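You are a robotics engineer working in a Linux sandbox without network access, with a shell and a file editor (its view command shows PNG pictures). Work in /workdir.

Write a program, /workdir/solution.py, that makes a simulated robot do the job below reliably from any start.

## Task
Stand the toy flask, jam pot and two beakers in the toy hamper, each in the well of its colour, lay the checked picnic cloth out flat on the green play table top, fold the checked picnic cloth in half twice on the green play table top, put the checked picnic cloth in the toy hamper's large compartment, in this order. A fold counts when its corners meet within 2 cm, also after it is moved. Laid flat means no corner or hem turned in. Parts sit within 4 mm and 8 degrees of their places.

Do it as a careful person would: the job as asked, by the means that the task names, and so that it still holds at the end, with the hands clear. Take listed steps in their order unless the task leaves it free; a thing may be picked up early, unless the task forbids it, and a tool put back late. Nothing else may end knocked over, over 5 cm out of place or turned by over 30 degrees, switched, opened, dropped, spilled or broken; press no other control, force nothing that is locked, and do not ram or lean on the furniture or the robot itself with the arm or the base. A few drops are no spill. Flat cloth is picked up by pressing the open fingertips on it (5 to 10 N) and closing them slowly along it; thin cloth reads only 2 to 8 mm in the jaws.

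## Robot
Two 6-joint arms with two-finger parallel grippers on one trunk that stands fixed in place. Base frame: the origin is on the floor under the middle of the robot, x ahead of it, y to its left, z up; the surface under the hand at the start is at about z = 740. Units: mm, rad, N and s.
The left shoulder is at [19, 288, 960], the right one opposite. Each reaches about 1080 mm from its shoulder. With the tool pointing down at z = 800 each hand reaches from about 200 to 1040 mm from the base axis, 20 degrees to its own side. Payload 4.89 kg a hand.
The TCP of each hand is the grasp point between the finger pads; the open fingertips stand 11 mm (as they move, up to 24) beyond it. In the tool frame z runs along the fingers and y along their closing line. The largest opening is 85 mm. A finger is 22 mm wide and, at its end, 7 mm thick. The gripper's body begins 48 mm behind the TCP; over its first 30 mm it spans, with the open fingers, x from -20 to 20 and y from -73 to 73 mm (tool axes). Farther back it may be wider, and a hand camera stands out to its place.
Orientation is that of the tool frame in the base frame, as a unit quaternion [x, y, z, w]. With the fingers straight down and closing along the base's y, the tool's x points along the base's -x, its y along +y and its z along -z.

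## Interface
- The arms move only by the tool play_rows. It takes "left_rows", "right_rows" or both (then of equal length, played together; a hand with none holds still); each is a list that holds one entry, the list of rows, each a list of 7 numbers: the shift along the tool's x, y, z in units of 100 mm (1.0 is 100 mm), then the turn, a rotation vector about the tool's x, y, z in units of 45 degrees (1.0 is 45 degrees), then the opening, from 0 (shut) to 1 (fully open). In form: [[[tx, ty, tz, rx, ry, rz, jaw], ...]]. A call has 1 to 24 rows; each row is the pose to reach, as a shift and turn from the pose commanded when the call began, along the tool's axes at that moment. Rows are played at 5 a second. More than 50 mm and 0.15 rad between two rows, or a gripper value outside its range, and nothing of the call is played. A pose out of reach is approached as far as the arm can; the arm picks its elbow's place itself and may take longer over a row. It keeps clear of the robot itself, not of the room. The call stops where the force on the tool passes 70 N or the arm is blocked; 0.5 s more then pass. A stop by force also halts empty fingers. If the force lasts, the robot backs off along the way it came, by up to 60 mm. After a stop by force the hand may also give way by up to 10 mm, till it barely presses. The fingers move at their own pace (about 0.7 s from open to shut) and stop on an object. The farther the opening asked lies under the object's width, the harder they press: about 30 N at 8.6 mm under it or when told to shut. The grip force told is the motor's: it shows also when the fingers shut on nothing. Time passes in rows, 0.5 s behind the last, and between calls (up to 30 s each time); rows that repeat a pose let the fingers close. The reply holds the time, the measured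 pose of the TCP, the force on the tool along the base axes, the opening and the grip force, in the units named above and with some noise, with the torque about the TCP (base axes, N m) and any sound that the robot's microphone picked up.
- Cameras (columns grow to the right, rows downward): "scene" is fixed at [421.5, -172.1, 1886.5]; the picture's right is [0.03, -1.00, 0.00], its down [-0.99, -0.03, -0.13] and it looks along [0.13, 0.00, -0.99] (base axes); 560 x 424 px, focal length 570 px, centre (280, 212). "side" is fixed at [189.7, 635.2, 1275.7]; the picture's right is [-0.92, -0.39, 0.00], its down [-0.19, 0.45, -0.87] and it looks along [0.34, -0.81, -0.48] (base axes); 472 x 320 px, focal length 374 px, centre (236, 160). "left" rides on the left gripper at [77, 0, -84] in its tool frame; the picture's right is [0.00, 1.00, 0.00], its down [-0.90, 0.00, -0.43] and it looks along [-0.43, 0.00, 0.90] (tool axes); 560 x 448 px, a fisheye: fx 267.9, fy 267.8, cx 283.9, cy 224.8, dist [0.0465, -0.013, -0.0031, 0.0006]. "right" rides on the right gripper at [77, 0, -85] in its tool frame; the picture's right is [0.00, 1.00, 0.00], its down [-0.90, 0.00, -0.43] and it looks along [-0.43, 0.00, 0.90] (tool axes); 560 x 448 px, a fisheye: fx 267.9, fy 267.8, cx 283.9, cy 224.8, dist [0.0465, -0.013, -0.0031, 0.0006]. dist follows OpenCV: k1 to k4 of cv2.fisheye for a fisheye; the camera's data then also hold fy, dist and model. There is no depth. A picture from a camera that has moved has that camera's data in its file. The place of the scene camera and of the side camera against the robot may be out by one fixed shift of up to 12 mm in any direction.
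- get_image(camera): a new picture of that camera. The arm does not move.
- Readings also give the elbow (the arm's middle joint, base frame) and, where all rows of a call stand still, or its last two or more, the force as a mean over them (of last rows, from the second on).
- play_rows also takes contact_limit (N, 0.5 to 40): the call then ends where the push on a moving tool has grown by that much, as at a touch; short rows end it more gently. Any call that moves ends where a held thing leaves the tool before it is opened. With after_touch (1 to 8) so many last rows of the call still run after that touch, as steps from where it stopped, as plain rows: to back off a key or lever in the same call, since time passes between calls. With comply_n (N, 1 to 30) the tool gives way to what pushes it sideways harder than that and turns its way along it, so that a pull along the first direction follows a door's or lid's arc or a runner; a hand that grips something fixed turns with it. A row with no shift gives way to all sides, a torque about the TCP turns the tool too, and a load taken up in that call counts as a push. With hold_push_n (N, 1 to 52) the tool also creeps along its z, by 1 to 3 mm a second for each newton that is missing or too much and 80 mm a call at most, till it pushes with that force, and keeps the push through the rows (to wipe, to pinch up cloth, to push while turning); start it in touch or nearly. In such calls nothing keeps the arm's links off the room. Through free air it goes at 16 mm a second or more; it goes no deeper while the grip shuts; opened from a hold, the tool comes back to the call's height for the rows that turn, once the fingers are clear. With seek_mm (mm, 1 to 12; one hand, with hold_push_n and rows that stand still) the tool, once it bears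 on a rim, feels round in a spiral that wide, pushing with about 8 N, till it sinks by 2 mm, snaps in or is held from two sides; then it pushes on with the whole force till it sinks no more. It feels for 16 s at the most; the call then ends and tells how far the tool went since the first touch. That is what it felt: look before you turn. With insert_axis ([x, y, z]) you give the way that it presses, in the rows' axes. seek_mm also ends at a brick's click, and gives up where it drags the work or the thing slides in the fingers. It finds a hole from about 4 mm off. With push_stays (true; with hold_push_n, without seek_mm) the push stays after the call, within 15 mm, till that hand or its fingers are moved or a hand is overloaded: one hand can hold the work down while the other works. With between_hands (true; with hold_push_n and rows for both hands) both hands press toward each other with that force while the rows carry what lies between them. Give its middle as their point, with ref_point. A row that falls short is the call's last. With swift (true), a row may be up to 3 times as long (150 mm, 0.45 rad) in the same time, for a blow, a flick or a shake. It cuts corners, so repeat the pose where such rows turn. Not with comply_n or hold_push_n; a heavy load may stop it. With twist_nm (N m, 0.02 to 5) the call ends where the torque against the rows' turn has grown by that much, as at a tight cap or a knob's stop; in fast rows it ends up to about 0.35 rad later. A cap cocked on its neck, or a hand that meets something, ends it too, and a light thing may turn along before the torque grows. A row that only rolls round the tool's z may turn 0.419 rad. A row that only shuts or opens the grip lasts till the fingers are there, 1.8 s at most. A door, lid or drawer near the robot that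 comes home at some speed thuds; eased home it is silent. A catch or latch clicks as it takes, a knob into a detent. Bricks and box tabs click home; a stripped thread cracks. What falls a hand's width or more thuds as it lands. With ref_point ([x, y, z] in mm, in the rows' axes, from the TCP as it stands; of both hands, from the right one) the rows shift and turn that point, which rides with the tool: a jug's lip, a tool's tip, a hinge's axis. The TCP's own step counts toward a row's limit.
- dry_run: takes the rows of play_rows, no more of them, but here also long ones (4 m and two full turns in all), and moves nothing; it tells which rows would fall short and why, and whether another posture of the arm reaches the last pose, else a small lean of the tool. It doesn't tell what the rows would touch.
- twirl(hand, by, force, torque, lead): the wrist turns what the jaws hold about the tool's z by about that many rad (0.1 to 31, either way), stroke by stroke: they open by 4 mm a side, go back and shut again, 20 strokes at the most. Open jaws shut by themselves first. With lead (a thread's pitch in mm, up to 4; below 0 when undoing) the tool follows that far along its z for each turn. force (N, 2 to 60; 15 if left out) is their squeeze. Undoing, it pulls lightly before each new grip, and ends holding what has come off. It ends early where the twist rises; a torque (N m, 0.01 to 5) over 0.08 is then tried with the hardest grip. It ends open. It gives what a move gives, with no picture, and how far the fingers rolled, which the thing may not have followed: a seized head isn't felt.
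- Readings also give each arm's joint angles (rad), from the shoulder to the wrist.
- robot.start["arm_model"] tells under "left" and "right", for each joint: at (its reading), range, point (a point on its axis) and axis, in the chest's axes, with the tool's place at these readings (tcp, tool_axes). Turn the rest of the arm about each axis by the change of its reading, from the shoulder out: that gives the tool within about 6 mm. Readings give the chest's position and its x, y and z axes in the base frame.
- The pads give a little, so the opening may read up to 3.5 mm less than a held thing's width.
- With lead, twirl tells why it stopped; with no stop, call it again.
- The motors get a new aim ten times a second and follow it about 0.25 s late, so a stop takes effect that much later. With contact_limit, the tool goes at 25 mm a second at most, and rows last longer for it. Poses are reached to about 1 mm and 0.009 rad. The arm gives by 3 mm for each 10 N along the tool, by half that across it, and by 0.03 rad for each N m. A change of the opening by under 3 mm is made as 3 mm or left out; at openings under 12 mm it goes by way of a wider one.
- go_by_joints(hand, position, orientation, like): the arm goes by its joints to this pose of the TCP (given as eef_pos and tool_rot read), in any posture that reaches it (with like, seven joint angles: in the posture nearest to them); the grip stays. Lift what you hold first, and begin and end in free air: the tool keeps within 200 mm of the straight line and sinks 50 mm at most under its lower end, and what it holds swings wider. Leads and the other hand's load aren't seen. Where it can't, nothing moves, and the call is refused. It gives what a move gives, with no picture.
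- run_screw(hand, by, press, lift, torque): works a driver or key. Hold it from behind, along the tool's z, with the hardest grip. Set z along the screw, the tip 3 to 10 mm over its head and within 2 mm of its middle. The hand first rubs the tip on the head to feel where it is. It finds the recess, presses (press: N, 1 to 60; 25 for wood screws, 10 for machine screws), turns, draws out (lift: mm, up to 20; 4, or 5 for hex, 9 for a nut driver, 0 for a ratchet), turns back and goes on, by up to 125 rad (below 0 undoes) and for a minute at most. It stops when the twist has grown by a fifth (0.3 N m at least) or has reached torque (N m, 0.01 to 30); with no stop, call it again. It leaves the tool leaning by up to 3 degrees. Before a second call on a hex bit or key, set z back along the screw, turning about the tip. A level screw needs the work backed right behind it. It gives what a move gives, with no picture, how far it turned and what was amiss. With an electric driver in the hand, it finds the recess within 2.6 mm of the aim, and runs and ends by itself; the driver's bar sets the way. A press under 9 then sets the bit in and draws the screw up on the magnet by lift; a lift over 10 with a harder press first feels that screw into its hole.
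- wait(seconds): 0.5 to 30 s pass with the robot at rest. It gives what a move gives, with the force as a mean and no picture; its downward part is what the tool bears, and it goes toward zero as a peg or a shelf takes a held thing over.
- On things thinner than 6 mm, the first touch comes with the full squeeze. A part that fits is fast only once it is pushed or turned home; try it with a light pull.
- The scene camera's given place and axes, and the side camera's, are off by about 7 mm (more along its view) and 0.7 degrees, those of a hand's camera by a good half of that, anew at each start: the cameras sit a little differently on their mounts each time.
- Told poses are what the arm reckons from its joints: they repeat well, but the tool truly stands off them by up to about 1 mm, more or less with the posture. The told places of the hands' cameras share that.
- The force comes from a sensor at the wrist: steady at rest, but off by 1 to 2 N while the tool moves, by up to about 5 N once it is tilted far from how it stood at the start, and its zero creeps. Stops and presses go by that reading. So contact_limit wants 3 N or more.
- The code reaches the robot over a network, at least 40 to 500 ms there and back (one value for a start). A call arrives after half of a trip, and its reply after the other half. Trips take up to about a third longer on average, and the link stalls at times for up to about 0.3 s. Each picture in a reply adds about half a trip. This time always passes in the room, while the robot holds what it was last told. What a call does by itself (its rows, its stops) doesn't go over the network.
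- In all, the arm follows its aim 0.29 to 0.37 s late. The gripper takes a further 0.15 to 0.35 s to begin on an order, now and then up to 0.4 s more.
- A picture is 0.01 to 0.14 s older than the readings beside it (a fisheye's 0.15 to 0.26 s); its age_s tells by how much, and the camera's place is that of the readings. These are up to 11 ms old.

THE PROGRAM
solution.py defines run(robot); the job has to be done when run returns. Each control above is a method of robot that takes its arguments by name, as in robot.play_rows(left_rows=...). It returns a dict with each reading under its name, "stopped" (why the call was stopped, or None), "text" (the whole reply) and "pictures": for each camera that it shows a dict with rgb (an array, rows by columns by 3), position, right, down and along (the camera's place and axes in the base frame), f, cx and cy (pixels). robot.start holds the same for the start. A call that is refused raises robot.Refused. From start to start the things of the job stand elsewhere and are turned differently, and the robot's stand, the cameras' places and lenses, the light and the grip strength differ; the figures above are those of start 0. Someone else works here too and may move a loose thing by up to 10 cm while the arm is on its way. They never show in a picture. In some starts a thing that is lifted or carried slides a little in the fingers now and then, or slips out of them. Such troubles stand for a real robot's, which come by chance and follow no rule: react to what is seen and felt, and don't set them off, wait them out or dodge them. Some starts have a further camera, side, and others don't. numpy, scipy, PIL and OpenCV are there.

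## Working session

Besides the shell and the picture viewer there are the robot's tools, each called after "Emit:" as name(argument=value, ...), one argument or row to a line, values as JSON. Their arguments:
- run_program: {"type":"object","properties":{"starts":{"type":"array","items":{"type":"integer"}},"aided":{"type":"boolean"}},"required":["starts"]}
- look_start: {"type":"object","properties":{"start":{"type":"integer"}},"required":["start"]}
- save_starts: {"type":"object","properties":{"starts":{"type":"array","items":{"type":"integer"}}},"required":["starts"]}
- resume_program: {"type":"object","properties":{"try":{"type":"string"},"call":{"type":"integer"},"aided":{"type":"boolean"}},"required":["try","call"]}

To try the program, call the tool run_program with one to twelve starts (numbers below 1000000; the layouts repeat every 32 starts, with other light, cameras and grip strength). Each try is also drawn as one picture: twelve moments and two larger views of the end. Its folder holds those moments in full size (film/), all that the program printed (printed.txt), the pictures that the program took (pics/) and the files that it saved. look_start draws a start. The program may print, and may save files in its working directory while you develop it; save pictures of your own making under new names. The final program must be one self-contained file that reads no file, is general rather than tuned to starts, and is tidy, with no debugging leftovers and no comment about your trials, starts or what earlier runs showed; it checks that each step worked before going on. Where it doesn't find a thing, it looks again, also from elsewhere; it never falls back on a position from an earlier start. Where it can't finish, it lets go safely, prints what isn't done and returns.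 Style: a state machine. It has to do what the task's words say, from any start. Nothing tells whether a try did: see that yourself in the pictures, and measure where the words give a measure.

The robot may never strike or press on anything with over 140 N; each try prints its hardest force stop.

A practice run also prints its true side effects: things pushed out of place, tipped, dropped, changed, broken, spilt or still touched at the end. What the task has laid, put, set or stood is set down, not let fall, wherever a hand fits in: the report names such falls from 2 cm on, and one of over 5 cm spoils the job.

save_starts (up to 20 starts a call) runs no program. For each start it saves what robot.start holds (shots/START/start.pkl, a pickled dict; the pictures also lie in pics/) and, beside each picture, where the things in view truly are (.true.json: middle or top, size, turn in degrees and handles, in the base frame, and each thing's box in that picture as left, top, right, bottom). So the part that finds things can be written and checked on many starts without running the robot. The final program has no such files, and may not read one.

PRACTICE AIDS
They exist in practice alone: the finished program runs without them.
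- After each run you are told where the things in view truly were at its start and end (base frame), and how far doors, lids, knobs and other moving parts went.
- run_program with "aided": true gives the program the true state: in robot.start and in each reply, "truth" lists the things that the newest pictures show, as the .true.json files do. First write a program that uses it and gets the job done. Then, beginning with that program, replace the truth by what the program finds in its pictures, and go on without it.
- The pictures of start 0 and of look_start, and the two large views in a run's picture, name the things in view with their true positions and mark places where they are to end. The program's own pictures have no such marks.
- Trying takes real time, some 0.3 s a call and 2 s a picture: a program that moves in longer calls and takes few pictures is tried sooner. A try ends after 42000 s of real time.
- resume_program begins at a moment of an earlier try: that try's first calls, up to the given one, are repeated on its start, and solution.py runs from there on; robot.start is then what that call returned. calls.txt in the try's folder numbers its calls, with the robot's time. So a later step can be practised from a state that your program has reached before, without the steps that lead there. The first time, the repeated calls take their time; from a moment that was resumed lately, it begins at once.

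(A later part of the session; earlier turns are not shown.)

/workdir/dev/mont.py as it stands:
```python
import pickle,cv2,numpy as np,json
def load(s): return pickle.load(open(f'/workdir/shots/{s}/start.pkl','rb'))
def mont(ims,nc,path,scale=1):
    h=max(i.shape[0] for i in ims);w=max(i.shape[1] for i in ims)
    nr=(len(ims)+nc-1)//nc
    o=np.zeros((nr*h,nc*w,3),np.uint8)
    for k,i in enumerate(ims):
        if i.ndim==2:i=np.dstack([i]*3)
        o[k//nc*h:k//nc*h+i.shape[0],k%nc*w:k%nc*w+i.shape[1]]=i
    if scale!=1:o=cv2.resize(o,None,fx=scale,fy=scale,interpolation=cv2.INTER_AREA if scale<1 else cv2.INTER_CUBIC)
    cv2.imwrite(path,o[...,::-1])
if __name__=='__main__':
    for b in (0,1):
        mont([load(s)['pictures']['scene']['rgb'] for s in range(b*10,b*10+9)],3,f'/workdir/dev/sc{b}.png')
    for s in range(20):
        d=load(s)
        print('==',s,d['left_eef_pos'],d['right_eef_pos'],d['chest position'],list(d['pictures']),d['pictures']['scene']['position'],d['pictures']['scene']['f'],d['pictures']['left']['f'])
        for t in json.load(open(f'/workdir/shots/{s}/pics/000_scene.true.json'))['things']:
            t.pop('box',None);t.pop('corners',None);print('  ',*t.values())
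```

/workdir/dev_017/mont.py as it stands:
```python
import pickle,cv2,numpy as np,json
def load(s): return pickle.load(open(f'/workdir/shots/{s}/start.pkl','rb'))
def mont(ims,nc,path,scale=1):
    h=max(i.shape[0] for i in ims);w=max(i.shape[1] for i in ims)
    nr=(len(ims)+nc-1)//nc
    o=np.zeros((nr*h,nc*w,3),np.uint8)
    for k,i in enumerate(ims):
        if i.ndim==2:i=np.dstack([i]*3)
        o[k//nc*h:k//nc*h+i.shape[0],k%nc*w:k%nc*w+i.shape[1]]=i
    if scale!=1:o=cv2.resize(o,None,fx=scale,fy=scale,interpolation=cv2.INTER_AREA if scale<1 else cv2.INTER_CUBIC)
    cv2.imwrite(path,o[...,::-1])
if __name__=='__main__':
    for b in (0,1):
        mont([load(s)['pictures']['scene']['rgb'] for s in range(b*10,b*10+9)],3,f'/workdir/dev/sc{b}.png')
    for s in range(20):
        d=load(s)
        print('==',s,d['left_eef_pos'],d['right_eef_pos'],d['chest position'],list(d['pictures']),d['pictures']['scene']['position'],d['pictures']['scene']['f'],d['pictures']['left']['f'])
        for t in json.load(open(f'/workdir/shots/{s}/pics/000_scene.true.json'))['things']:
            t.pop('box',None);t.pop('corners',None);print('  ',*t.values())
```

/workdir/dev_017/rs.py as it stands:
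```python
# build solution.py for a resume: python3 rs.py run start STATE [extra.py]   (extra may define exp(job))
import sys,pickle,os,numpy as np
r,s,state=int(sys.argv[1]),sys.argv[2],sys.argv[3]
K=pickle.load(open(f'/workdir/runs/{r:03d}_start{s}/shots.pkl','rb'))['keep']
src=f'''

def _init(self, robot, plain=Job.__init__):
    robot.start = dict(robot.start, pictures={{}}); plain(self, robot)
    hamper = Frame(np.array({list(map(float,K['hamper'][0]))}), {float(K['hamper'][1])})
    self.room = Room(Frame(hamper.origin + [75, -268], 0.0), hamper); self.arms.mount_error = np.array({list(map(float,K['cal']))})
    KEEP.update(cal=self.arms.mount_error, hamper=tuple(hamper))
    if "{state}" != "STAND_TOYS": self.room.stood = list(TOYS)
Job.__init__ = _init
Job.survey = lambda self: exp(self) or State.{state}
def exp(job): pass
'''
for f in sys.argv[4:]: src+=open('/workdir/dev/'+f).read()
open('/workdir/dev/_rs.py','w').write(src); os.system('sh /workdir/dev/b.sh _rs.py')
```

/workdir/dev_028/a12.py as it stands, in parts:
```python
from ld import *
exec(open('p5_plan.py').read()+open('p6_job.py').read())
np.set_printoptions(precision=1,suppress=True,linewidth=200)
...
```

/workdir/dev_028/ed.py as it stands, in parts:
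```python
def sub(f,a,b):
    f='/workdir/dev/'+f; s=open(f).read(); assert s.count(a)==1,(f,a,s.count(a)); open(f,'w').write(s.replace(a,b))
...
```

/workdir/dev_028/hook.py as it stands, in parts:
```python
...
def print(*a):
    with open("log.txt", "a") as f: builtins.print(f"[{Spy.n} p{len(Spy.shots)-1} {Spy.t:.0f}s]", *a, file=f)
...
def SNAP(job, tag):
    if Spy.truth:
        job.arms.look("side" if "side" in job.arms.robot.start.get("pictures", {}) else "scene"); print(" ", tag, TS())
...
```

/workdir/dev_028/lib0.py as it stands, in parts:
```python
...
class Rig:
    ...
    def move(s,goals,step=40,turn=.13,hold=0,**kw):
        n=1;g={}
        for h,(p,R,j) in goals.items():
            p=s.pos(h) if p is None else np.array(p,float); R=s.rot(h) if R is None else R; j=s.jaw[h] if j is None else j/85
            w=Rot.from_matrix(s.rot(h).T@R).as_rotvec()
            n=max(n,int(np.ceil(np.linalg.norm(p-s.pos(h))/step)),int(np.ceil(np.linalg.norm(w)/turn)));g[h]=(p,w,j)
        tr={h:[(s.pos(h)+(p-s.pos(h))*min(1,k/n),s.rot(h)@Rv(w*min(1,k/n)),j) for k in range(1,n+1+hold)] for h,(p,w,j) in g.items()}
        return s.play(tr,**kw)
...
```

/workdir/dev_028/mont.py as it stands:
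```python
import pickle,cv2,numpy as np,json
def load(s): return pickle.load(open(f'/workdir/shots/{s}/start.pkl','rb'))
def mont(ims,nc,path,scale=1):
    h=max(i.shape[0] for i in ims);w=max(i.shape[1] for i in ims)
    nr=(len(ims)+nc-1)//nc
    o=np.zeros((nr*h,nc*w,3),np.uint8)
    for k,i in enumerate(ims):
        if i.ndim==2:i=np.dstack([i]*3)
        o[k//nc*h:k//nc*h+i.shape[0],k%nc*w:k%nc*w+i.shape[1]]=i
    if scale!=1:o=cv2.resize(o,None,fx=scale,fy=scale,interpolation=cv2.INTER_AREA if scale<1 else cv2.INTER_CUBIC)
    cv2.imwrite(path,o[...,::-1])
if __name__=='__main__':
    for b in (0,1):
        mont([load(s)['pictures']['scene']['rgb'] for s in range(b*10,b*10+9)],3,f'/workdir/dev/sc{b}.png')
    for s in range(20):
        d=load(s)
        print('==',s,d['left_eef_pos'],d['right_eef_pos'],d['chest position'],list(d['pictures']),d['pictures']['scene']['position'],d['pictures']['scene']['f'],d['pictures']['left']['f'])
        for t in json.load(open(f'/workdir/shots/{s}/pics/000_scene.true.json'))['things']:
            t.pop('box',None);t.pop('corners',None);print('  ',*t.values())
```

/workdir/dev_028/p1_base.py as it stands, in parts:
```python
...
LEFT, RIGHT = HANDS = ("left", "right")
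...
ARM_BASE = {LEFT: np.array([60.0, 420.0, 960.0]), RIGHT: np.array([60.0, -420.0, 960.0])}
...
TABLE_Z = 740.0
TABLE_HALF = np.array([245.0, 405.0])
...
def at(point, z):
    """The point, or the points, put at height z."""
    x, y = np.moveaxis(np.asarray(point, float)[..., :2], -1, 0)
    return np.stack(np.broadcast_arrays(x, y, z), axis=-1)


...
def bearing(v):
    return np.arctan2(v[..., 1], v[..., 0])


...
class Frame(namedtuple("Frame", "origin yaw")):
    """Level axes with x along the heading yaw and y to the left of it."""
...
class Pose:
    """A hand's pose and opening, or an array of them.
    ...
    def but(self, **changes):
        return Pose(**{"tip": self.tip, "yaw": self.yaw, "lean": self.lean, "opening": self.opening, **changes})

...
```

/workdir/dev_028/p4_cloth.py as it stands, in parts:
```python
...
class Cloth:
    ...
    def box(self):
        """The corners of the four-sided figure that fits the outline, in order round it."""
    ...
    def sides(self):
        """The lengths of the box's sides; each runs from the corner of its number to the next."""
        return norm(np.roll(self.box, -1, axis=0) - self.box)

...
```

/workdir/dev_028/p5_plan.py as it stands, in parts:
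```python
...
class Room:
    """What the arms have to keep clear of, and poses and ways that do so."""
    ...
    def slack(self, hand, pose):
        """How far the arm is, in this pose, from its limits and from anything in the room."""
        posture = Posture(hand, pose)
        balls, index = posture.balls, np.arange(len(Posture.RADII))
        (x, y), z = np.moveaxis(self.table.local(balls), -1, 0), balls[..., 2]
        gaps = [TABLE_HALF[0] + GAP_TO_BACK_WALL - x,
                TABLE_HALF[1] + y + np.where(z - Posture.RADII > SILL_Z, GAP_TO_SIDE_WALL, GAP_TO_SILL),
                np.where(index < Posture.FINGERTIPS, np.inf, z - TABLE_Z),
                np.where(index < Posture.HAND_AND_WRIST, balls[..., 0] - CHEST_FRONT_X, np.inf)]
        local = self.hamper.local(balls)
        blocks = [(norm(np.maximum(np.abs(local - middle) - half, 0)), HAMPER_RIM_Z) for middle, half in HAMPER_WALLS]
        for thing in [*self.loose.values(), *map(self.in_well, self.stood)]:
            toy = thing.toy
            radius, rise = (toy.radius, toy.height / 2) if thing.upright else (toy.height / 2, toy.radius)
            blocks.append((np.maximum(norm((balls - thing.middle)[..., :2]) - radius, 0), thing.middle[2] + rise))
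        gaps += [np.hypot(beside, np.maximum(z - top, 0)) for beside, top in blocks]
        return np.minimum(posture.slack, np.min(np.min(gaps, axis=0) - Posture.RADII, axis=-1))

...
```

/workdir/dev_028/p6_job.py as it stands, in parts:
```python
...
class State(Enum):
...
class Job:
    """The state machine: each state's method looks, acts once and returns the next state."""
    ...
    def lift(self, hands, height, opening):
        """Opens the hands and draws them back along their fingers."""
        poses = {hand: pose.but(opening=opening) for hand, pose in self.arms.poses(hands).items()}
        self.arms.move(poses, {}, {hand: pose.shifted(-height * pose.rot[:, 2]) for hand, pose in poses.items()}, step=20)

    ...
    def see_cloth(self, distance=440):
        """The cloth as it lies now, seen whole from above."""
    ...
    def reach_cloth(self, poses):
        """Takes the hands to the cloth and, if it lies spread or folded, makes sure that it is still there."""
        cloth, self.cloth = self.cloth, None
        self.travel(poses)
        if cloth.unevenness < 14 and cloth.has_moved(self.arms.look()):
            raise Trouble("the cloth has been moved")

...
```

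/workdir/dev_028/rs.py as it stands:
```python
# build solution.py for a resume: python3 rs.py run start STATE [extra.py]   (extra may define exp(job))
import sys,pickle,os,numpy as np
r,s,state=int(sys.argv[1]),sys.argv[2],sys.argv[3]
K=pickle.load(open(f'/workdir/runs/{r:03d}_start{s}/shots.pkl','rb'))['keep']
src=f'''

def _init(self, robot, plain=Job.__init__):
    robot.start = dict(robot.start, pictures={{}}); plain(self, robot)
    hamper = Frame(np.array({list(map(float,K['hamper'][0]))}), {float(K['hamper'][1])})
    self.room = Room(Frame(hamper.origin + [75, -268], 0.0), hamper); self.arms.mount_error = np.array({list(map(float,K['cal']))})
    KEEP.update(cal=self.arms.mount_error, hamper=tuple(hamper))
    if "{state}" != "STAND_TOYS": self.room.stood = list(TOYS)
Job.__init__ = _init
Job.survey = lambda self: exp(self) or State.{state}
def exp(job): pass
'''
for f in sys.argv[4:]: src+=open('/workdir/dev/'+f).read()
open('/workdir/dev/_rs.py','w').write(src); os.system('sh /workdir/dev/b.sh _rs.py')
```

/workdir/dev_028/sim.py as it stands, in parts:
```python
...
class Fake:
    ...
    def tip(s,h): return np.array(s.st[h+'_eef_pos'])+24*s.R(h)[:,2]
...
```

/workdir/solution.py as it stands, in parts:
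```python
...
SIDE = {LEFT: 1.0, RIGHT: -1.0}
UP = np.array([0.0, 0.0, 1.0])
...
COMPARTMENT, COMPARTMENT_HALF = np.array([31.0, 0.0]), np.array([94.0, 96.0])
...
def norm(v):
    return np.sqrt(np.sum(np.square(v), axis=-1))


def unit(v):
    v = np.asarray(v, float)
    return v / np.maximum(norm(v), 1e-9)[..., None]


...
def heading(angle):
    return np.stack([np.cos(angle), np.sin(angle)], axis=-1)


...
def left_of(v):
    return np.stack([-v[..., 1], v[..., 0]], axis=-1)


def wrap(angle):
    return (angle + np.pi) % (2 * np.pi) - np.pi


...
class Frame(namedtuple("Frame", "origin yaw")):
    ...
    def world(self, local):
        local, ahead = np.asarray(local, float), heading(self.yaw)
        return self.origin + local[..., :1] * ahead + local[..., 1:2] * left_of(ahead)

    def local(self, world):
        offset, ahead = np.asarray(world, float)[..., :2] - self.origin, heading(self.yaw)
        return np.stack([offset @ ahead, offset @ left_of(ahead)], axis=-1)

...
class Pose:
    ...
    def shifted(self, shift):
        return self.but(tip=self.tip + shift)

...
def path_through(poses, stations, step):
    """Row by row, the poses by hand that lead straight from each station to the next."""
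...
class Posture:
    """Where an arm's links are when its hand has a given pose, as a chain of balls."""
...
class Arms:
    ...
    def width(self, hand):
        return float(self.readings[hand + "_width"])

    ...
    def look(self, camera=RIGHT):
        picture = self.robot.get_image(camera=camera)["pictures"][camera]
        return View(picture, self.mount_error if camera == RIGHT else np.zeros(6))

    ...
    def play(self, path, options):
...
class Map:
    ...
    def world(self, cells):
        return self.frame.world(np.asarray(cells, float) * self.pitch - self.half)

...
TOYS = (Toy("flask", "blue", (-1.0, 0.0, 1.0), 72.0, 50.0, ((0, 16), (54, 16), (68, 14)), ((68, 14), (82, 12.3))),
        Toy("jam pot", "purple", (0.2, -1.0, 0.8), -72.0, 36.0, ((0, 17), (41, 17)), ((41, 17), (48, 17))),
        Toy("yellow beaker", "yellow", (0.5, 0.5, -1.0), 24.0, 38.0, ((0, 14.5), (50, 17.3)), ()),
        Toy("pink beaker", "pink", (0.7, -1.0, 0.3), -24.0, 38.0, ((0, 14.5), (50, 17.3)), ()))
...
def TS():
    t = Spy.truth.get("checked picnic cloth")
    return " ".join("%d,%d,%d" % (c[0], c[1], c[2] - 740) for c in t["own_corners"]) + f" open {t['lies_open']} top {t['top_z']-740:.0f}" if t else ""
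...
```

View /workdir/runs/028_start12/film.png

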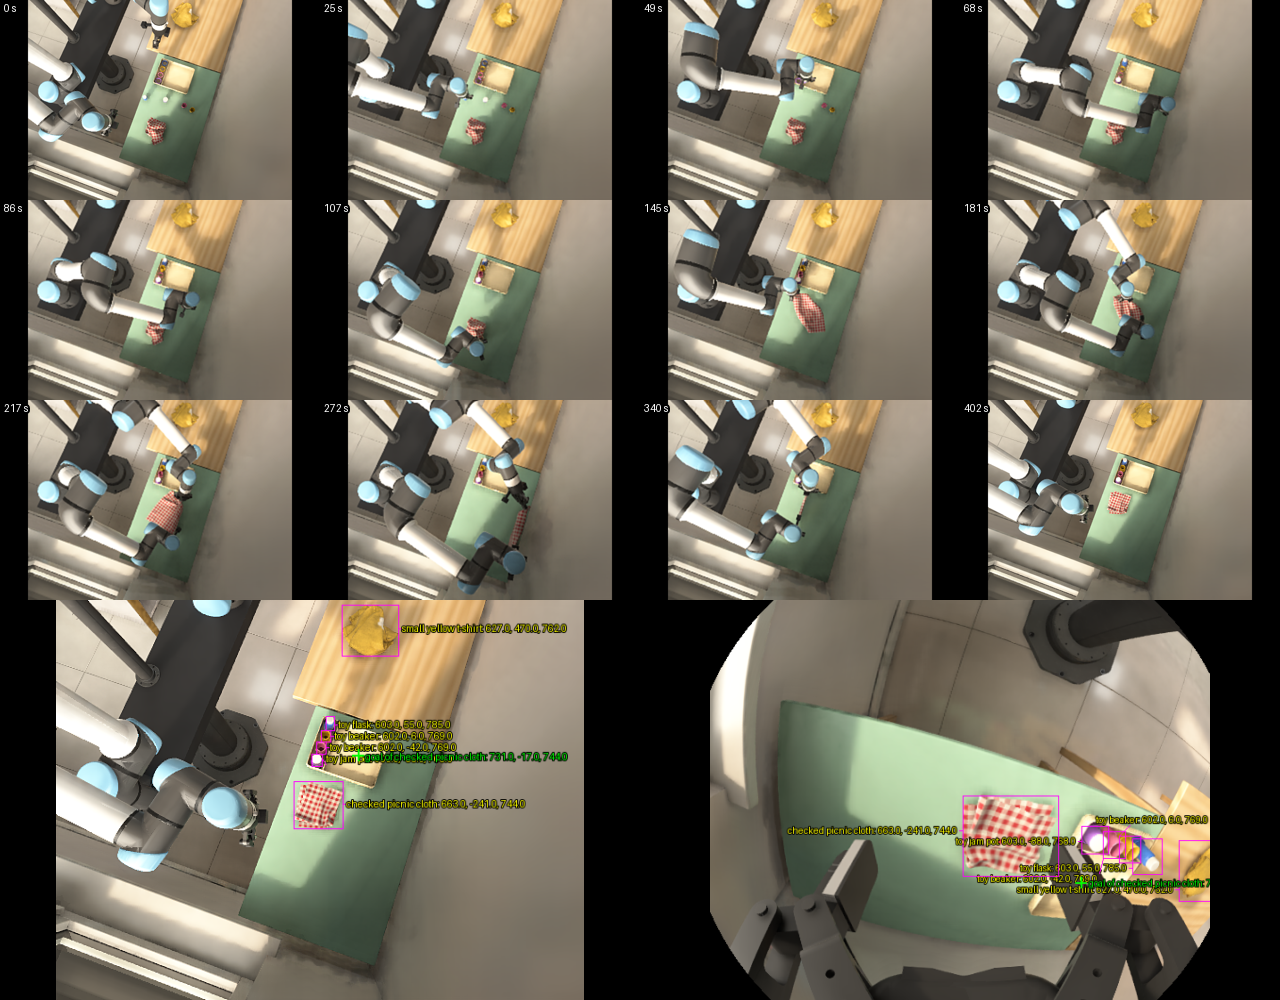

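```bash
cd /workdir; sed -n 75,125p dev/p2_vision.py | grep -A22 "def find_table"; cat dev/simx.py | head -30; cat > dev/x9.py <<'E'

def slide(self, start, goal, spread):
    arms, room = self.arms, self.room
    swing = (goal.yaw - start.yaw + np.pi / 2) % np.pi - np.pi / 2
    away = bearing(start.origin - ARM_BASE[RIGHT][:2])
    yaw = away + (start.yaw + swing / 2 - away) % np.pi - np.pi / 2 - swing / 2
    pose = Pose(at(start.origin, TABLE_Z - 4), yaw, (0, 0), 85.0)
    self.reach_cloth({RIGHT: pose})
    arms.move(*[{RIGHT: pose}] * 7, hold_push_n=10)
    z = arms.pose(RIGHT).tip[2]
    print("pressed", z - 740, arms.readings["right_contact_force"])
    inner = goal.origin + (spread, 0)
    arms.move({RIGHT: pose.but(tip=at(inner, z))}, step=14, hold_push_n=10); SNAP(self, "in")
    z = arms.pose(RIGHT).tip[2]
    arms.move({RIGHT: pose.but(tip=at(inner, z), yaw=yaw + swing)}, step=14, hold_push_n=10); SNAP(self, "turned")
    z = arms.pose(RIGHT).tip[2]
    arms.move({RIGHT: pose.but(tip=at(goal.origin, z), yaw=yaw + swing)}, step=14, hold_push_n=10); SNAP(self, "out")
    print("force", arms.readings["right_contact_force"])
    self.lift([RIGHT], 40, 85.0)
    self.cloth_place = goal.origin

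def fold_twice(self):
    arms, room = self.arms, self.room
    cloth = self.see_cloth(360)
    long = int(cloth.sides.argmax())
    start = Frame(cloth.box.mean(axis=0), bearing(cloth.box[(long + 1) % 4] - cloth.box[long]))
    e = room.table.origin[0] - TABLE_HALF[0]
    slide(self, start, Frame(np.array([e - 30 + 147, room.hamper.origin[1] - 320]), 0.0), 50)
    cloth = self.see_cloth(360)
    print("box", cloth.box.round().tolist(), "edge", e)
    return State.DONE
Job.fold_twice = fold_twice
E
python3 dev/rs.py 17 30 FOLD_ONCE x9.py; timeout 300 python3 dev/simx.py 30 flat 613 -312 2>&1 | tail -12 | cut -c1-200
```

```text
def find_table(views):
    """The frame in the middle of the green table top, or None."""
    grid = Map(Frame(np.array([750.0, 0.0]), 0.0), (750, 1100), 5.0)
    green, clear = np.max([view.sample([view.green * view.clear, view.clear], grid.points) for view in views], axis=0)
    return find_rectangle(2 * green - clear, grid, TABLE_HALF, np.arange(-30, 31, 1.0))
# offline smoke test of a resume build: python3 simx.py start stage x y
import sys; A=sys.argv[1:]; sys.argv=sys.argv[:1]
exec(open('/workdir/dev/sim.py').read())
f=Fake(int(A[0])); f.toys=[f.room.in_well(t) for t in TOYS]; f.stage=A[1]; f.cf=Frame(np.array([float(A[2]),float(A[3])]),0.02); a,b=dict(flat=(145,145),half=(73,145),quarter=(73,73))[A[1]]; f.poly=np.array([(a,b),(-a,b),(-a,-b),(a,-b)],float)
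open('log.txt','w'); run(f); builtins.print('\n'.join(l[:170] for l in open('log.txt').read().split('\n')))
[0 p-1 0s] == FOLD_ONCE
[2 p0 4s] SEE  share 1.05 True [296. 296. 297. 297.] unev 2.5
[2 p0 4s] plan cost 0.5 swing -0.0 lead 0 [ 693.6 -306.1] yaws [-1.5, -1.5] end leans [0.0, 0.0]
[6 p1 17s] pinched [(12.0003, 0.0), (12.0003, 0.0)] [('l', 2.0, 12.6, 0.0), ('r', 2.0, 12.6, 0.0)]
[10 p1 30s] == FOLD_TWICE
[12 p2 35s] SEE  share 0.53 True [297. 149. 296. 150.] unev 1.7
[15 p3 44s] pressed -4.000085688528429 [0.0, 0.0, 0.0]
[18 p3 63s] force [0.0, 0.0, 0.0]
[21 p4 68s] SEE  share 0.53 True [296. 150. 296. 150.] unev 2.4
[21 p4 68s] box [[557.0, -161.0], [563.0, -457.0], [713.0, -454.0], [706.0, -158.0]] edge 429.6482792129359
[22 p4 70s] real 3
```

Emit:
resume_program(
  try="017_start30",
  call=118,
  aided=true,
)

```text
start 30: the program ran to its end; ended at 415 s after 120 calls; force stops 0; side effects: none; picture: runs/030_start30/film.png
truly, at the start (base frame, mm): toy flask middle [469.0, -226.0, 781.0], turned -65.0 degrees; toy beaker middle [624.0, -231.0, 765.0], turned 148.0 degrees; toy beaker middle [553.0, -190.0, 765.0], turned 81.0 degrees; toy jam pot middle [724.0, -240.0, 764.0], turned -108.0 degrees; checked picnic cloth middle [539.0, -430.0, 761.0], its own corners [[464.0, -455.0, 741.0], [431.0, -377.0, 741.0], [480.0, -404.0, 782.0], [643.0, -490.0, 742.0]], 22% lying open; green play table top top [675.0, -285.0, 740.0], turned 90.0 degrees; toy hamper's large compartment top [632.0, -17.0, 744.0], turned 90.0 degrees; toy hamper middle [600.0, -17.0, 755.0], turned -90.0 degrees
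truly, at the end (base frame, mm): toy flask middle [503.0, 55.0, 785.0], turned -70.0 degrees; toy beaker middle [503.0, 7.0, 769.0], turned 150.0 degrees; toy beaker middle [503.0, -41.0, 769.0], turned 70.0 degrees; toy jam pot middle [502.0, -89.0, 768.0], turned -115.0 degrees; checked picnic cloth middle [549.0, -339.0, 742.0], its own corners [[694.0, -403.0, 741.0], [406.0, -397.0, 732.0], [403.0, -399.0, 732.0], [692.0, -400.0, 742.0]], 48% lying open; green play table top top [675.0, -285.0, 740.0], turned 90.0 degrees; toy hamper's large compartment top [631.0, -17.0, 744.0], turned 90.0 degrees; small yellow t-shirt middle [527.0, 470.0, 762.0], its own corners (two of the hem, then the upper outer ends) [[476.0, 447.0, 743.0], [531.0, 476.0, 742.0], [559.0, 408.0, 741.0], [483.0, 585.0, 741.0]], the middle of its top edge [572.0, 505.0, 742.0], 22% lying open
```

```bash
cd /workdir; cut -c1-200 runs/030_start30/log.txt; cat dev/crop.py; ls runs/030_start30/pics | grep png
```

```text
[0 p-1 236s] == SURVEY
[0 p-1 236s] == FOLD_ONCE
[2 p0 238s] SEE 752,-465,1 764,-172,1 470,-158,1 466,-452,1 open 0.98 top 8 share 1.03 True [288. 293. 297. 298.] unev 4.2
[2 p0 238s] plan cost 0.5 swing 0.0 lead 0 [ 693.6 -306.1] yaws [-1.6, -1.6] end leans [0.0, 0.0]
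[6 p1 250s] pinched [(10.8, 8.1), (10.8, 8.2)] [('l', 2.0, 1.9, 0.0), ('r', 2.0, 2.3, 0.0)]
[8 p3 250s]   pics 740,-465,1 747,-169,1 483,-155,1 478,-453,1 open 0.9 top 20
[11 p4 256s]   hung 396,-456,19 387,-164,18 382,-157,17 389,-452,21 open 0.1 top 164
[13 p4 264s] == FOLD_TWICE
[15 p5 268s] SEE 560,-455,1 566,-158,1 561,-156,2 562,-452,2 open 0.49 top 10 share 0.54 True [299. 145. 298. 153.] unev 4.9
[18 p6 274s] pressed -11.499904001056052 [-1.3, 0.8, 10.4]
[20 p7 275s]   in 527,-485,1 532,-189,1 527,-187,2 529,-483,2 open 0.49 top 11
[22 p8 279s]   turned 725,-425,1 450,-393,1 447,-397,2 723,-422,2 open 0.48 top 24
[24 p9 281s]   out 694,-413,1 408,-401,-7 405,-405,-7 691,-410,2 open 0.49 top 13
[24 p9 281s] force [3.1, 0.0, 10.5]
[25 p9 282s]   ! 84.8 84.8 ['stopped in row 4 (right hand): the held thing left the tool; the commanded pose is now the measured one']
[25 p9 282s] While trying to fold the cloth in half again: stopped in row 4 (right hand): the held thing left the tool; the commanded pose is now the measured one
[26 p9 286s] == FOLD_TWICE
[28 p10 288s] SEE 694,-413,1 407,-401,-10 404,-406,-10 691,-410,2 open 0.5 top 11 share 0.42 False [228. 146. 237. 152.] unev 10.8
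[30 p11 290s] SEE 694,-413,1 407,-401,-10 404,-406,-10 691,-410,2 open 0.5 top 11 share 0.52 True [284. 145. 292. 155.] unev 6.4
[33 p12 297s] pressed -11.499904008831209 [-2.6, 0.5, 11.9]
[35 p13 298s]   in 738,-414,1 448,-402,1 446,-406,2 736,-411,2 open 0.49 top 12
[37 p14 299s]   turned 740,-411,1 450,-404,1 449,-408,2 738,-408,2 open 0.49 top 12
[39 p15 301s]   out 698,-404,1 410,-407,-5 408,-412,-5 696,-402,2 open 0.48 top 13
[39 p15 301s] force [2.6, 0.0, 10.5]
[40 p15 303s]   ! 84.8 84.8 ['stopped in row 4 (right hand): the held thing left the tool; the commanded pose is now the measured one']
[40 p15 303s] While trying to fold the cloth in half again: stopped in row 4 (right hand): the held thing left the tool; the commanded pose is now the measured one
[41 p15 306s] == FOLD_TWICE
[43 p16 308s] SEE 697,-405,1 408,-407,-8 406,-411,-7 694,-402,2 open 0.49 top 13 share 0.52 True [153. 287. 146. 287.] unev 5.8
[46 p17 314s] pressed -11.599951999376003 [-1.5, 0.4, 9.6]
[48 p18 316s]   in 742,-406,1 451,-408,1 450,-412,2 740,-403,2 open 0.49 top 13
[50 p19 317s]   turned 744,-407,1 453,-407,1 452,-411,2 742,-404,2 open 0.49 top 12
[52 p20 319s]   out 697,-408,1 409,-402,-5 407,-406,-5 695,-405,2 open 0.49 top 15
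[52 p20 319s] force [2.5, 0.0, 8.8]
[53 p20 320s]   ! 84.8 84.8 ['stopped in row 4 (right hand): the held thing left the tool; the commanded pose is now the measured one']
[53 p20 320s] While trying to fold the cloth in half again: stopped in row 4 (right hand): the held thing left the tool; the commanded pose is now the measured one
[54 p20 324s] == FOLD_TWICE
[56 p21 325s] SEE 695,-408,1 408,-402,-8 405,-406,-9 693,-405,2 open 0.5 top 15 share 0.51 True [287. 149. 285. 153.] unev 7.8
[59 p22 332s] pressed -11.49990410692078 [-1.0, -0.7, 8.9]
[61 p23 334s]   in 738,-410,1 448,-402,1 446,-406,2 736,-407,2 open 0.49 top 15
[63 p24 335s]   turned 740,-410,1 449,-402,1 447,-406,2 738,-407,2 open 0.48 top 14
[65 p25 337s]   out 696,-406,1 409,-400,-6 406,-404,-5 694,-403,2 open 0.49 top 16
[65 p25 337s] force [3.1, -0.3, 9.8]
[66 p25 338s]   ! 84.8 84.8 ['stopped in row 4 (right hand): the held thing left the tool; the commanded pose is now the measured one']
[66 p25 338s] While trying to fold the cloth in half again: stopped in row 4 (right hand): the held thing left the tool; the commanded pose is now the measured one
[67 p25 342s] == FOLD_TWICE
[69 p26 343s] SEE 695,-406,1 407,-400,-9 405,-404,-9 693,-404,2 open 0.49 top 16 share 0.51 True [287. 148. 280. 150.] unev 9.8
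[72 p27 350s] pressed -11.49990410692078 [-1.5, -0.5, 9.2]
[74 p28 352s]   in 738,-407,1 448,-400,1 446,-403,2 736,-404,2 open 0.49 top 16
[76 p29 353s]   turned 739,-407,1 449,-400,1 447,-403,2 737,-404,2 open 0.49 top 16
[78 p30 354s]   out 696,-406,1 408,-400,-6 405,-404,-6 694,-403,2 open 0.49 top 16
[78 p30 354s] force [3.5, 0.3, 10.2]
[79 p30 356s]   ! 84.8 84.8 ['stopped in row 4 (right hand): the held thing left the tool; the commanded pose is now the measured one']
[79 p30 356s] While trying to fold the cloth in half again: stopped in row 4 (right hand): the held thing left the tool; the commanded pose is now the measured one
[80 p30 359s] == FOLD_TWICE
[82 p31 361s] SEE 695,-406,1 407,-400,-9 404,-404,-9 693,-404,2 open 0.49 top 16 share 0.51 True [288. 149. 277. 150.] unev 10.4
[85 p32 368s] pressed -11.599903971383469 [0.0, -0.4, 5.5]
[87 p33 369s]   in 740,-406,1 450,-399,1 447,-402,2 738,-403,2 open 0.49 top 16
[89 p34 370s]   turned 740,-406,1 450,-399,1 448,-402,2 738,-403,2 open 0.49 top 16
[91 p35 372s]   out 696,-404,1 408,-398,-6 405,-401,-6 694,-401,2 open 0.48 top 16
[91 p35 372s] force [3.5, 0.1, 9.8]
[92 p35 374s]   ! 84.8 84.8 ['stopped in row 4 (right hand): the held thing left the tool; the commanded pose is now the measured one']
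[92 p35 374s] While trying to fold the cloth in half again: stopped in row 4 (right hand): the held thing left the tool; the commanded pose is now the measured one
[93 p35 377s] == FOLD_TWICE
[95 p36 379s] SEE 694,-404,1 406,-398,-10 404,-401,-10 692,-401,2 open 0.48 top 16 share 0.51 True [288. 146. 275. 151.] unev 11.7
[98 p37 385s] pressed -11.799759936383111 [0.1, 0.9, 8.0]
[100 p38 387s]   in 738,-406,1 447,-399,1 445,-402,2 736,-403,2 open 0.49 top 16
[102 p39 388s]   turned 741,-407,1 450,-398,1 447,-401,2 739,-404,2 open 0.49 top 16
[104 p40 390s]   out 696,-405,1 408,-396,-5 405,-399,-5 693,-403,2 open 0.48 top 16
[104 p40 390s] force [3.1, -0.7, 10.1]
[105 p40 392s]   ! 84.8 84.8 ['stopped in row 5 (right hand): the held thing left the tool; the commanded pose is now the measured one']
[105 p40 392s] While trying to fold the cloth in half again: stopped in row 5 (right hand): the held thing left the tool; the commanded pose is now the measured one
[106 p40 395s] == FOLD_TWICE
[108 p41 397s] SEE 693,-406,1 406,-396,-9 403,-399,-9 691,-403,2 open 0.48 top 16 share 0.50 True [288. 150. 273. 150.] unev 13.2
[111 p42 403s] pressed -11.59990397426509 [-2.0, 0.3, 9.2]
[113 p43 405s]   in 738,-407,1 448,-397,1 445,-399,2 736,-404,2 open 0.49 top 16
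[115 p44 406s]   turned 739,-407,1 448,-397,1 446,-399,2 737,-404,2 open 0.49 top 16
[117 p45 408s]   out 696,-403,1 408,-396,-5 405,-399,-5 694,-400,2 open 0.48 top 16
[117 p45 408s] force [3.2, -1.0, 9.8]
[118 p45 410s]   ! 84.8 84.8 ['stopped in row 4 (right hand): the held thing left the tool; the commanded pose is now the measured one']
[118 p45 410s] While trying to fold the cloth in half again: stopped in row 4 (right hand): the held thing left the tool; the commanded pose is now the measured one
[120 p45 414s] Not done: fold the cloth in half again; put the cloth in the hamper; make sure that the hamper is packed.
[120 p45 414s] real 1310
# python3 crop.py ncols scale x0 y0 x1 y1 run:start:idx,...
import os; os.system('rm -f /workdir/dev/m.png')
import sys,glob,cv2
from mont import mont
nc=int(sys.argv[1]); sc=float(sys.argv[2]); x0,y0,x1,y1=map(int,sys.argv[3:7]); ims=[]
for a in sys.argv[7:]:
    r,s,ks=a.split(':')
    al=sorted(f for f in glob.glob(f'/workdir/runs/{int(r):03d}_start{s}/pics/*.png') if '/000_' not in f)
    for k in [k for k in ks.split(',') if not k.isdigit() or int(k)<len(al)]:
        im=cv2.imread(al[int(k)])[y0:y1,x0:x1,::-1].copy(); cv2.putText(im,f'{s}:p{k}',(3,14),0,.5,(255,255,0),2); ims.append(im)
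mont(ims,nc,'/workdir/dev/m.png',sc)
148_right.png
150_right.png
152_right.png
156_left.png
157_right.png
160_scene.png
164_right.png
167_right.png
170_scene.png
172_scene.png
174_scene.png
178_right.png
180_right.png
182_right.png
186_scene.png
188_scene.png
190_scene.png
194_right.png
196_right.png
199_scene.png
201_scene.png
203_scene.png
207_right.png
209_right.png
212_scene.png
214_scene.png
216_scene.png
220_right.png
222_right.png
225_scene.png
227_scene.png
229_scene.png
233_right.png
235_right.png
238_scene.png
240_scene.png
242_scene.png
246_right.png
248_right.png
251_scene.png
253_scene.png
255_scene.png
259_right.png
261_right.png
264_scene.png
266_scene.png
268_scene.png
```

```bash
cd /workdir/dev; python3 crop.py 3 0.8 0 0 560 448 30:30:7,12,13,9,43,47
```

```text
(no output)
```

View /workdir/dev/m.png

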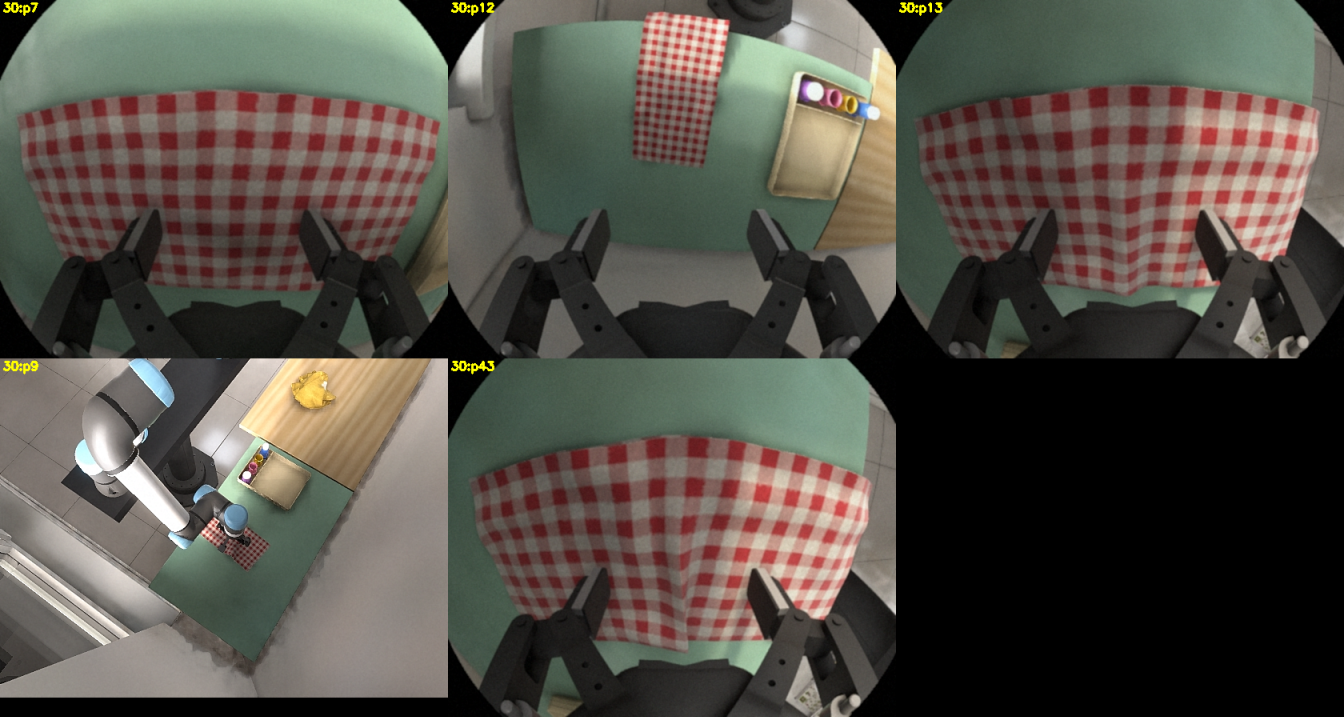

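```bash
cd /workdir/dev; cat ed.py; cat > e1.py <<'E'
from ed import *
sub('p5_plan.py', """                np.where(index < Posture.FINGERTIPS, np.inf, z - TABLE_Z),
""", """                np.where(index < Posture.FINGERTIPS, np.inf, np.hypot(*np.maximum([z - TABLE_Z, -TABLE_HALF[0] - x], 0))),
""")
open('p5_plan.py','a').write('''

def side_grips(tips, height, roll, lean, opening, flips):
    """The poses of both hands, left tip first, as they lean in to hold a cloth's side edges by their faces.

    The roll turns the held end over. A flip of half a turn changes only the side that a hand's camera is on.
    """
    across = unit(tips[0] - tips[1])
    return {hand: Pose(at(tip, height), bearing(-left_of(across)) + flip + SIDE[hand] * roll, -SIDE[hand] * lean * across, opening)
            for hand, tip, flip in zip(HANDS, tips, flips)}
''')
E
python3 e1.py; cat > x10.py <<'E'

OVERHANG, GRIP_OUT, GRIP_IN, SIDE_LEAN = 27.0, 17.0, 12.0, 0.8
def ends_of(self, cloth):
    """near and far corners, left first, in the table's frame"""
    box = self.room.table.local(cloth.box)
    near, far = box[np.argsort(box[:, 0])].reshape(2, 2, 2)
    return near[np.argsort(-near[:, 1])], far[np.argsort(-far[:, 1])]

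def slide(self, centre, swing, goal):
    arms, room = self.arms, self.room
    yaw = bearing(centre - ARM_BASE[RIGHT][:2]) - swing / 2 - 0.3
    pose = Pose(at(centre, TABLE_Z + 7), yaw, (0, 0), 30.0)
    self.reach_cloth({RIGHT: pose})
    inner = goal + (50, 0)
    stations = [pose] * 6 + ([pose.but(tip=at(inner, pose.tip[2])), pose.but(tip=at(inner, pose.tip[2]), yaw=yaw + swing)] if abs(swing) > 0.4 else [])
    stations += [pose.but(tip=at(goal, pose.tip[2]), yaw=yaw + swing)]
    path = path_through({RIGHT: pose}, [{RIGHT: s} for s in stations], 14.0)[RIGHT]
    for first in range(0, len(path.tip), 24):
        arms.play({RIGHT: path[first:first + 24].shifted((arms.pose(RIGHT).tip[2] - pose.tip[2]) * UP)}, dict(hold_push_n=7))
    print("force", arms.readings["right_contact_force"], arms.pose(RIGHT).tip - at(goal, 740), arms.pose(RIGHT).yaw - yaw - swing)
    with suppress(Trouble):
        self.lift([RIGHT], 30, 36.0)
    self.cloth_place = goal

def to_edge(self, along, y):
    room = self.room
    for _ in range(4):
        cloth = self.see_cloth(360)
        edges = np.roll(cloth.box, -1, axis=0) - cloth.box
        k = int(np.argmax(unit(edges) @ heading(along)))
        along = bearing(edges[k] - edges[k - 2])
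        swing = wrap(room.table.yaw - along)
        length = (cloth.sides[k] + cloth.sides[k - 2]) / 2
        centre = cloth.box.mean(axis=0)
        goal = room.table.world((-TABLE_HALF[0] - OVERHANG + length / 2, y))
        print("box", cloth.box.round().tolist(), "off", goal - centre, "swing %.2f" % swing)
        if abs(swing) < 0.05 and np.all(np.abs(goal - centre) < (4.5, 20)):
            return cloth
        slide(self, centre, swing, goal)
        self.cloth_place = goal - (0.35 * length, 0)
        along = 0.0
    raise SystemError

def side_plan(self, steps):
    for flips in product((0, -np.pi, np.pi), repeat=2):
        stations = [side_grips(self.room.table.world(tips), TABLE_Z + z, roll, lean, jaw, flips) for tips, z, roll, lean, jaw in steps]
        if all(self.room.slack(h, s[h]) > 0 for s in stations for h in HANDS):
            print("flips", flips)
            return stations
    print([[round(float(self.room.slack(h, side_grips(self.room.table.world(tips), TABLE_Z + z, roll, lean, jaw, (-np.pi, 0))[h]))) for tips, z, roll, lean, jaw in steps] for h in HANDS])
    raise SystemError

OUT = np.array([(0, 1.0), (0, -1.0)])
def scoop_steps(near, far):
    x = -TABLE_HALF[0] - GRIP_OUT
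    tips = near + (far - near) * ((x - near[:, 0]) / (far - near)[:, 0])[:, None] - GRIP_IN * OUT
    return tips, [(tips + 18 * OUT, 22, 0, SIDE_LEAN, 44.0), (tips + 18 * OUT, -3, 0, SIDE_LEAN, 44.0), (tips, -3, 0, SIDE_LEAN, 44.0), (tips, -3, 0, SIDE_LEAN, 0.0)]

def both(self, tag):
    for h in HANDS: self.arms.look(h)
    print(tag, [self.arms.width(h) for h in HANDS], TS())

def scoop(self, st):
    self.reach_cloth(st[0])
    print("touch", self.arms.move(st[1], st[2], step=5, contact_limit=5)); both(self, "around")
    self.arms.move(st[3], hold=2); both(self, "shut")

def fold_twice(self):
    arms, room = self.arms, self.room
    cloth = self.see_cloth(360)
    long = int(cloth.sides.argmax())
    cloth = to_edge(self, bearing(cloth.box[(long + 1) % 4] - cloth.box[long]), -40)
    near, far = ends_of(self, cloth)
    tips, steps = scoop_steps(near, far)
    ends = far - GRIP_IN * OUT - unit(far - near) * 1.1 * (tips - near)[:, :1]
    R = norm(ends - tips).mean() / 2
    for part, z, roll, lean in ((0.03, 18, 0.25, .8), (0.15, 50, 0.8, 0.95), (0.33, 105, 1.3, 1.1), (0.5, R - 14, 1.57, 1.1), (0.67, 105, 1.85, 1.1), (0.85, 52, 2.35, 0.95), (0.96, 24, 2.9, 0.8), (1, 10, np.pi, 0.8)):
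        steps.append((tips + part * (ends - tips) - 3 * np.sin(roll) * OUT, z, roll, lean, 0.0))
    steps += [(ends, 13, np.pi, 0.8, 13.0), (ends + 22 * OUT, 17, np.pi, 0.8, 13.0), (ends + 30 * OUT, 50, np.pi, 0.8, 13.0)]
    st = side_plan(self, steps)
    scoop(self, st)
    arms.move(*st[4:8], step=15); both(self, "up")
    arms.move(*st[8:-3], step=15); both(self, "down")
    with suppress(Trouble): arms.move(st[-3], hold=2)
    arms.move(*st[-2:], step=8); both(self, "free")
    self.cloth_place = room.table.world(far.mean(axis=0) - (75, 0))
    return State.PACK

def pack(self):
    arms, room = self.arms, self.room
    cloth = to_edge(self, np.pi, -40)
    near, far = ends_of(self, cloth)
    tips, steps = scoop_steps(near, far)
    L = norm(far - tips - GRIP_IN * OUT).mean()
    ends = room.table.local(room.hamper.world(COMPARTMENT + (78 - L, 0) + norm(tips[0] - tips[1]) / 2 * OUT))
    steps += [(tips + (10, 0), 30, 0.3, 0.85, 0.0), (tips + (70, 0), 120, 0.8, 1.0, 0.0), (tips + (110, 0), L + 50, 0.9, 1.0, 0.0), (ends + (L - 12, 0), L + 50, 0.9, 1.0, 0.0),
              (ends + (L - 12, 0), L + 5, 0.9, 1.0, 0.0), (ends + (35, 0), 58, 0.7, 0.8, 0.0), (ends, 18, 0.0, 0.55, 0.0)]
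    steps += [(ends, 20, 0, 0.55, 15.0), (ends + 14 * OUT, 38, 0, 0.55, 15.0), (ends + 30 * OUT, 75, 0, 0.55, 15.0)]
    st = side_plan(self, steps)
    scoop(self, st)
    arms.move(*st[4:9], step=22, hold=2); both(self, "up")
    arms.move(*st[9:-3], step=15); both(self, "down")
    with suppress(Trouble): arms.move(st[-3], hold=2)
    arms.move(*st[-2:], step=8); both(self, "free")
    return State.CHECK
Job.fold_twice, Job.pack = fold_twice, pack
Job.MOST_VISITS.update({State.FOLD_TWICE: 1, State.PACK: 1})
E
cat > t10.py <<'E'
import sys
exec(open('/workdir/solution.py').read())
import builtins
print = builtins.print
class J: pass
class C: pass
for hx,hy in ((600,-17),(500,-117),(500,83),(600,83),(650,-167),(650,33),(700,-17),(750,-17),(750,83),(800,83),(850,33)):
    j=J(); hamper=Frame(np.array([hx,hy],float),0.0); j.room=Room(Frame(hamper.origin+[75,-268],0.0),hamper); j.room.stood=list(TOYS); j.arms=None
    def scoop(s,st): raise KeyError
    for f,L in ((fold_twice,292),(pack,150)):
        c=C(); c.box=j.room.table.world([(-272,-114),(-272+L,-114),(-272+L,34),(-272,34)]); c.sides=np.array([L,148,L,148.]); j.see_cloth=lambda d:c
        to_edge=lambda s,a,y:c
        print(hx,hy,f.__name__,end=' ')
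        try: f(j)
        except (KeyError,SystemError): pass
E
python3 rs.py 17 30 FOLD_ONCE x10.py; python3 t10.py
```

```text
def sub(f,a,b):
    f='/workdir/dev/'+f; s=open(f).read(); assert s.count(a)==1,(f,a,s.count(a)); open(f,'w').write(s.replace(a,b))
def cut(f,a,b,new):
    f='/workdir/dev/'+f; s=open(f).read(); assert s.count(a)==1,(f,a,s.count(a)); i=s.index(a); j=s.index(b,i+1) if b else len(s); open(f,'w').write(s[:i]+new+s[j:])
600 -17 fold_twice [[21, 2, 2, 9, 21, 12, 17, 35, 29, 25, 31, 17, 16, 12, 32], [21, 2, 2, 9, 27, 14, -19, -25, -30, -12, 8, 6, 6, -12, -18]]
600 -17 pack [[21, 2, 2, 9, 22, 63, 64, 24, 24, 29, -2, -2, -5, -8], [21, 2, 2, 9, 36, -2, -8, 24, 24, 29, 10, 5, 2, 39]]
500 -117 fold_twice [[7, -15, -22, -22, -3, -7, 8, 29, 25, 25, 31, 17, 16, 12, 32], [-54, -54, -55, -55, -47, -10, 16, 6, -2, 16, 31, 17, 16, 18, 11]]
500 -117 pack [[7, -15, -22, -22, -3, 52, 99, 29, 29, 29, 10, 5, 2, 19], [-54, -54, -55, -55, -44, 21, 28, 30, 30, 29, 10, 5, 2, 39]]
500 83 fold_twice [[21, 2, 2, 9, 24, 17, 22, 38, 33, 25, 31, 17, 16, 12, 32], [-56, -56, -58, -58, -46, -6, -23, -30, -37, -21, -4, -5, -5, -22, -28]]
500 83 pack [[21, 2, 2, 9, 26, 62, 56, 27, 27, 29, -24, -24, -28, -32], [-56, -56, -58, -58, -42, -6, -14, 26, 26, 29, 10, 5, 2, 39]]
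600 83 fold_twice [[21, 2, 2, 9, 27, 18, 25, 29, 26, 25, 31, 17, 16, 12, 32], [5, 2, 2, 9, 16, -10, -37, -42, -46, -30, -11, -13, -13, -30, -37]]
600 83 pack [[21, 2, 2, 9, 36, 50, 46, 26, 26, 29, -24, -24, -27, -31], [5, 2, 2, 9, 8, -23, -28, 26, 26, 29, 10, 5, 2, 39]]
650 -167 fold_twice [[21, 2, -7, -7, 7, 0, 11, 32, 25, 9, -21, -29, -29, -12, -5], [21, 2, 2, 9, 27, 31, -4, -10, -16, 5, 27, 17, 16, 7, 0]]
650 -167 pack [[21, 2, -7, -7, 7, 56, 83, 30, 30, 29, 10, 5, 2, 18], [21, 2, 2, 9, 36, 14, 8, 31, 31, 29, 10, 5, 2, 39]]
650 33 fold_twice [[21, 2, 2, 9, 27, 18, 25, 34, 31, 25, 31, 17, 16, 12, 32], [10, 2, 2, 9, 22, -6, -34, -38, -42, -25, -5, -7, -7, -25, -31]]
650 33 pack [[21, 2, 2, 9, 36, 54, 51, 24, 24, 29, -13, -13, -16, -20], [10, 2, 2, 9, 13, -19, -24, 24, 24, 29, 10, 5, 2, 39]]
700 -17 fold_twice [[21, 2, 2, 9, 27, 18, 23, 38, 33, 25, 31, 17, 16, 12, 32], [13, 2, 2, 9, 26, -2, -31, -35, -39, -21, 0, -2, -2, -20, -27]]
700 -17 pack [[21, 2, 2, 9, 36, 58, 54, 24, 24, 29, -5, -5, -8, -11], [13, 2, 2, 9, 17, -16, -20, 24, 24, 29, 10, 5, 2, 39]]
750 -17 fold_twice [[21, 2, 2, 9, 27, 18, 25, 34, 31, 25, 2, -8, -7, 5, 11], [5, 2, 2, 9, 19, -8, -36, -39, -42, -24, -3, -5, -5, -23, -30]]
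750 -17 pack [[21, 2, 2, 9, 36, 54, 51, 24, 24, 29, -6, -6, -9, -12], [5, 2, 2, 9, 10, -21, -25, 24, 24, 29, 10, 5, 2, 39]]
750 83 fold_twice [[21, 2, 2, 9, 27, 18, 24, 22, 20, 25, 31, 17, 16, 12, 32], [-17, -17, -3, -3, -4, -27, -50, -53, -55, -39, -19, -20, -20, -39, -45]]
750 83 pack [[21, 2, 2, 9, 36, 40, 38, 25, 25, 29, -24, -24, -26, -29], [-17, -17, -3, -3, -12, -38, -41, 25, 25, 29, 10, 5, 2, 39]]
800 83 fold_twice [[21, 2, 2, 9, 27, 18, 22, 20, 19, 25, 12, 1, 1, 12, 16], [-22, -22, -8, -8, -8, -31, -53, -56, -58, -41, -21, -22, -22, -41, -47]]
800 83 pack [[21, 2, 2, 9, 36, 38, 36, 25, 25, 29, -24, -24, -26, -29], [-22, -22, -8, -8, -16, -41, -44, 25, 25, 29, 10, 5, 2, 39]]
850 33 fold_twice [[21, 2, 2, 9, 27, 18, 25, 23, 22, -23, -57, -67, -67, -56, -51], [-16, -16, -1, -1, -1, -26, -49, -51, -54, -36, -16, -17, -17, -36, -43]]
850 33 pack [[21, 2, 2, 9, 36, 41, 39, 18, 24, 29, -16, -16, -18, -21], [-16, -16, -1, -1, -10, -37, -39, 10, 15, 29, 10, 5, 2, 39]]
```

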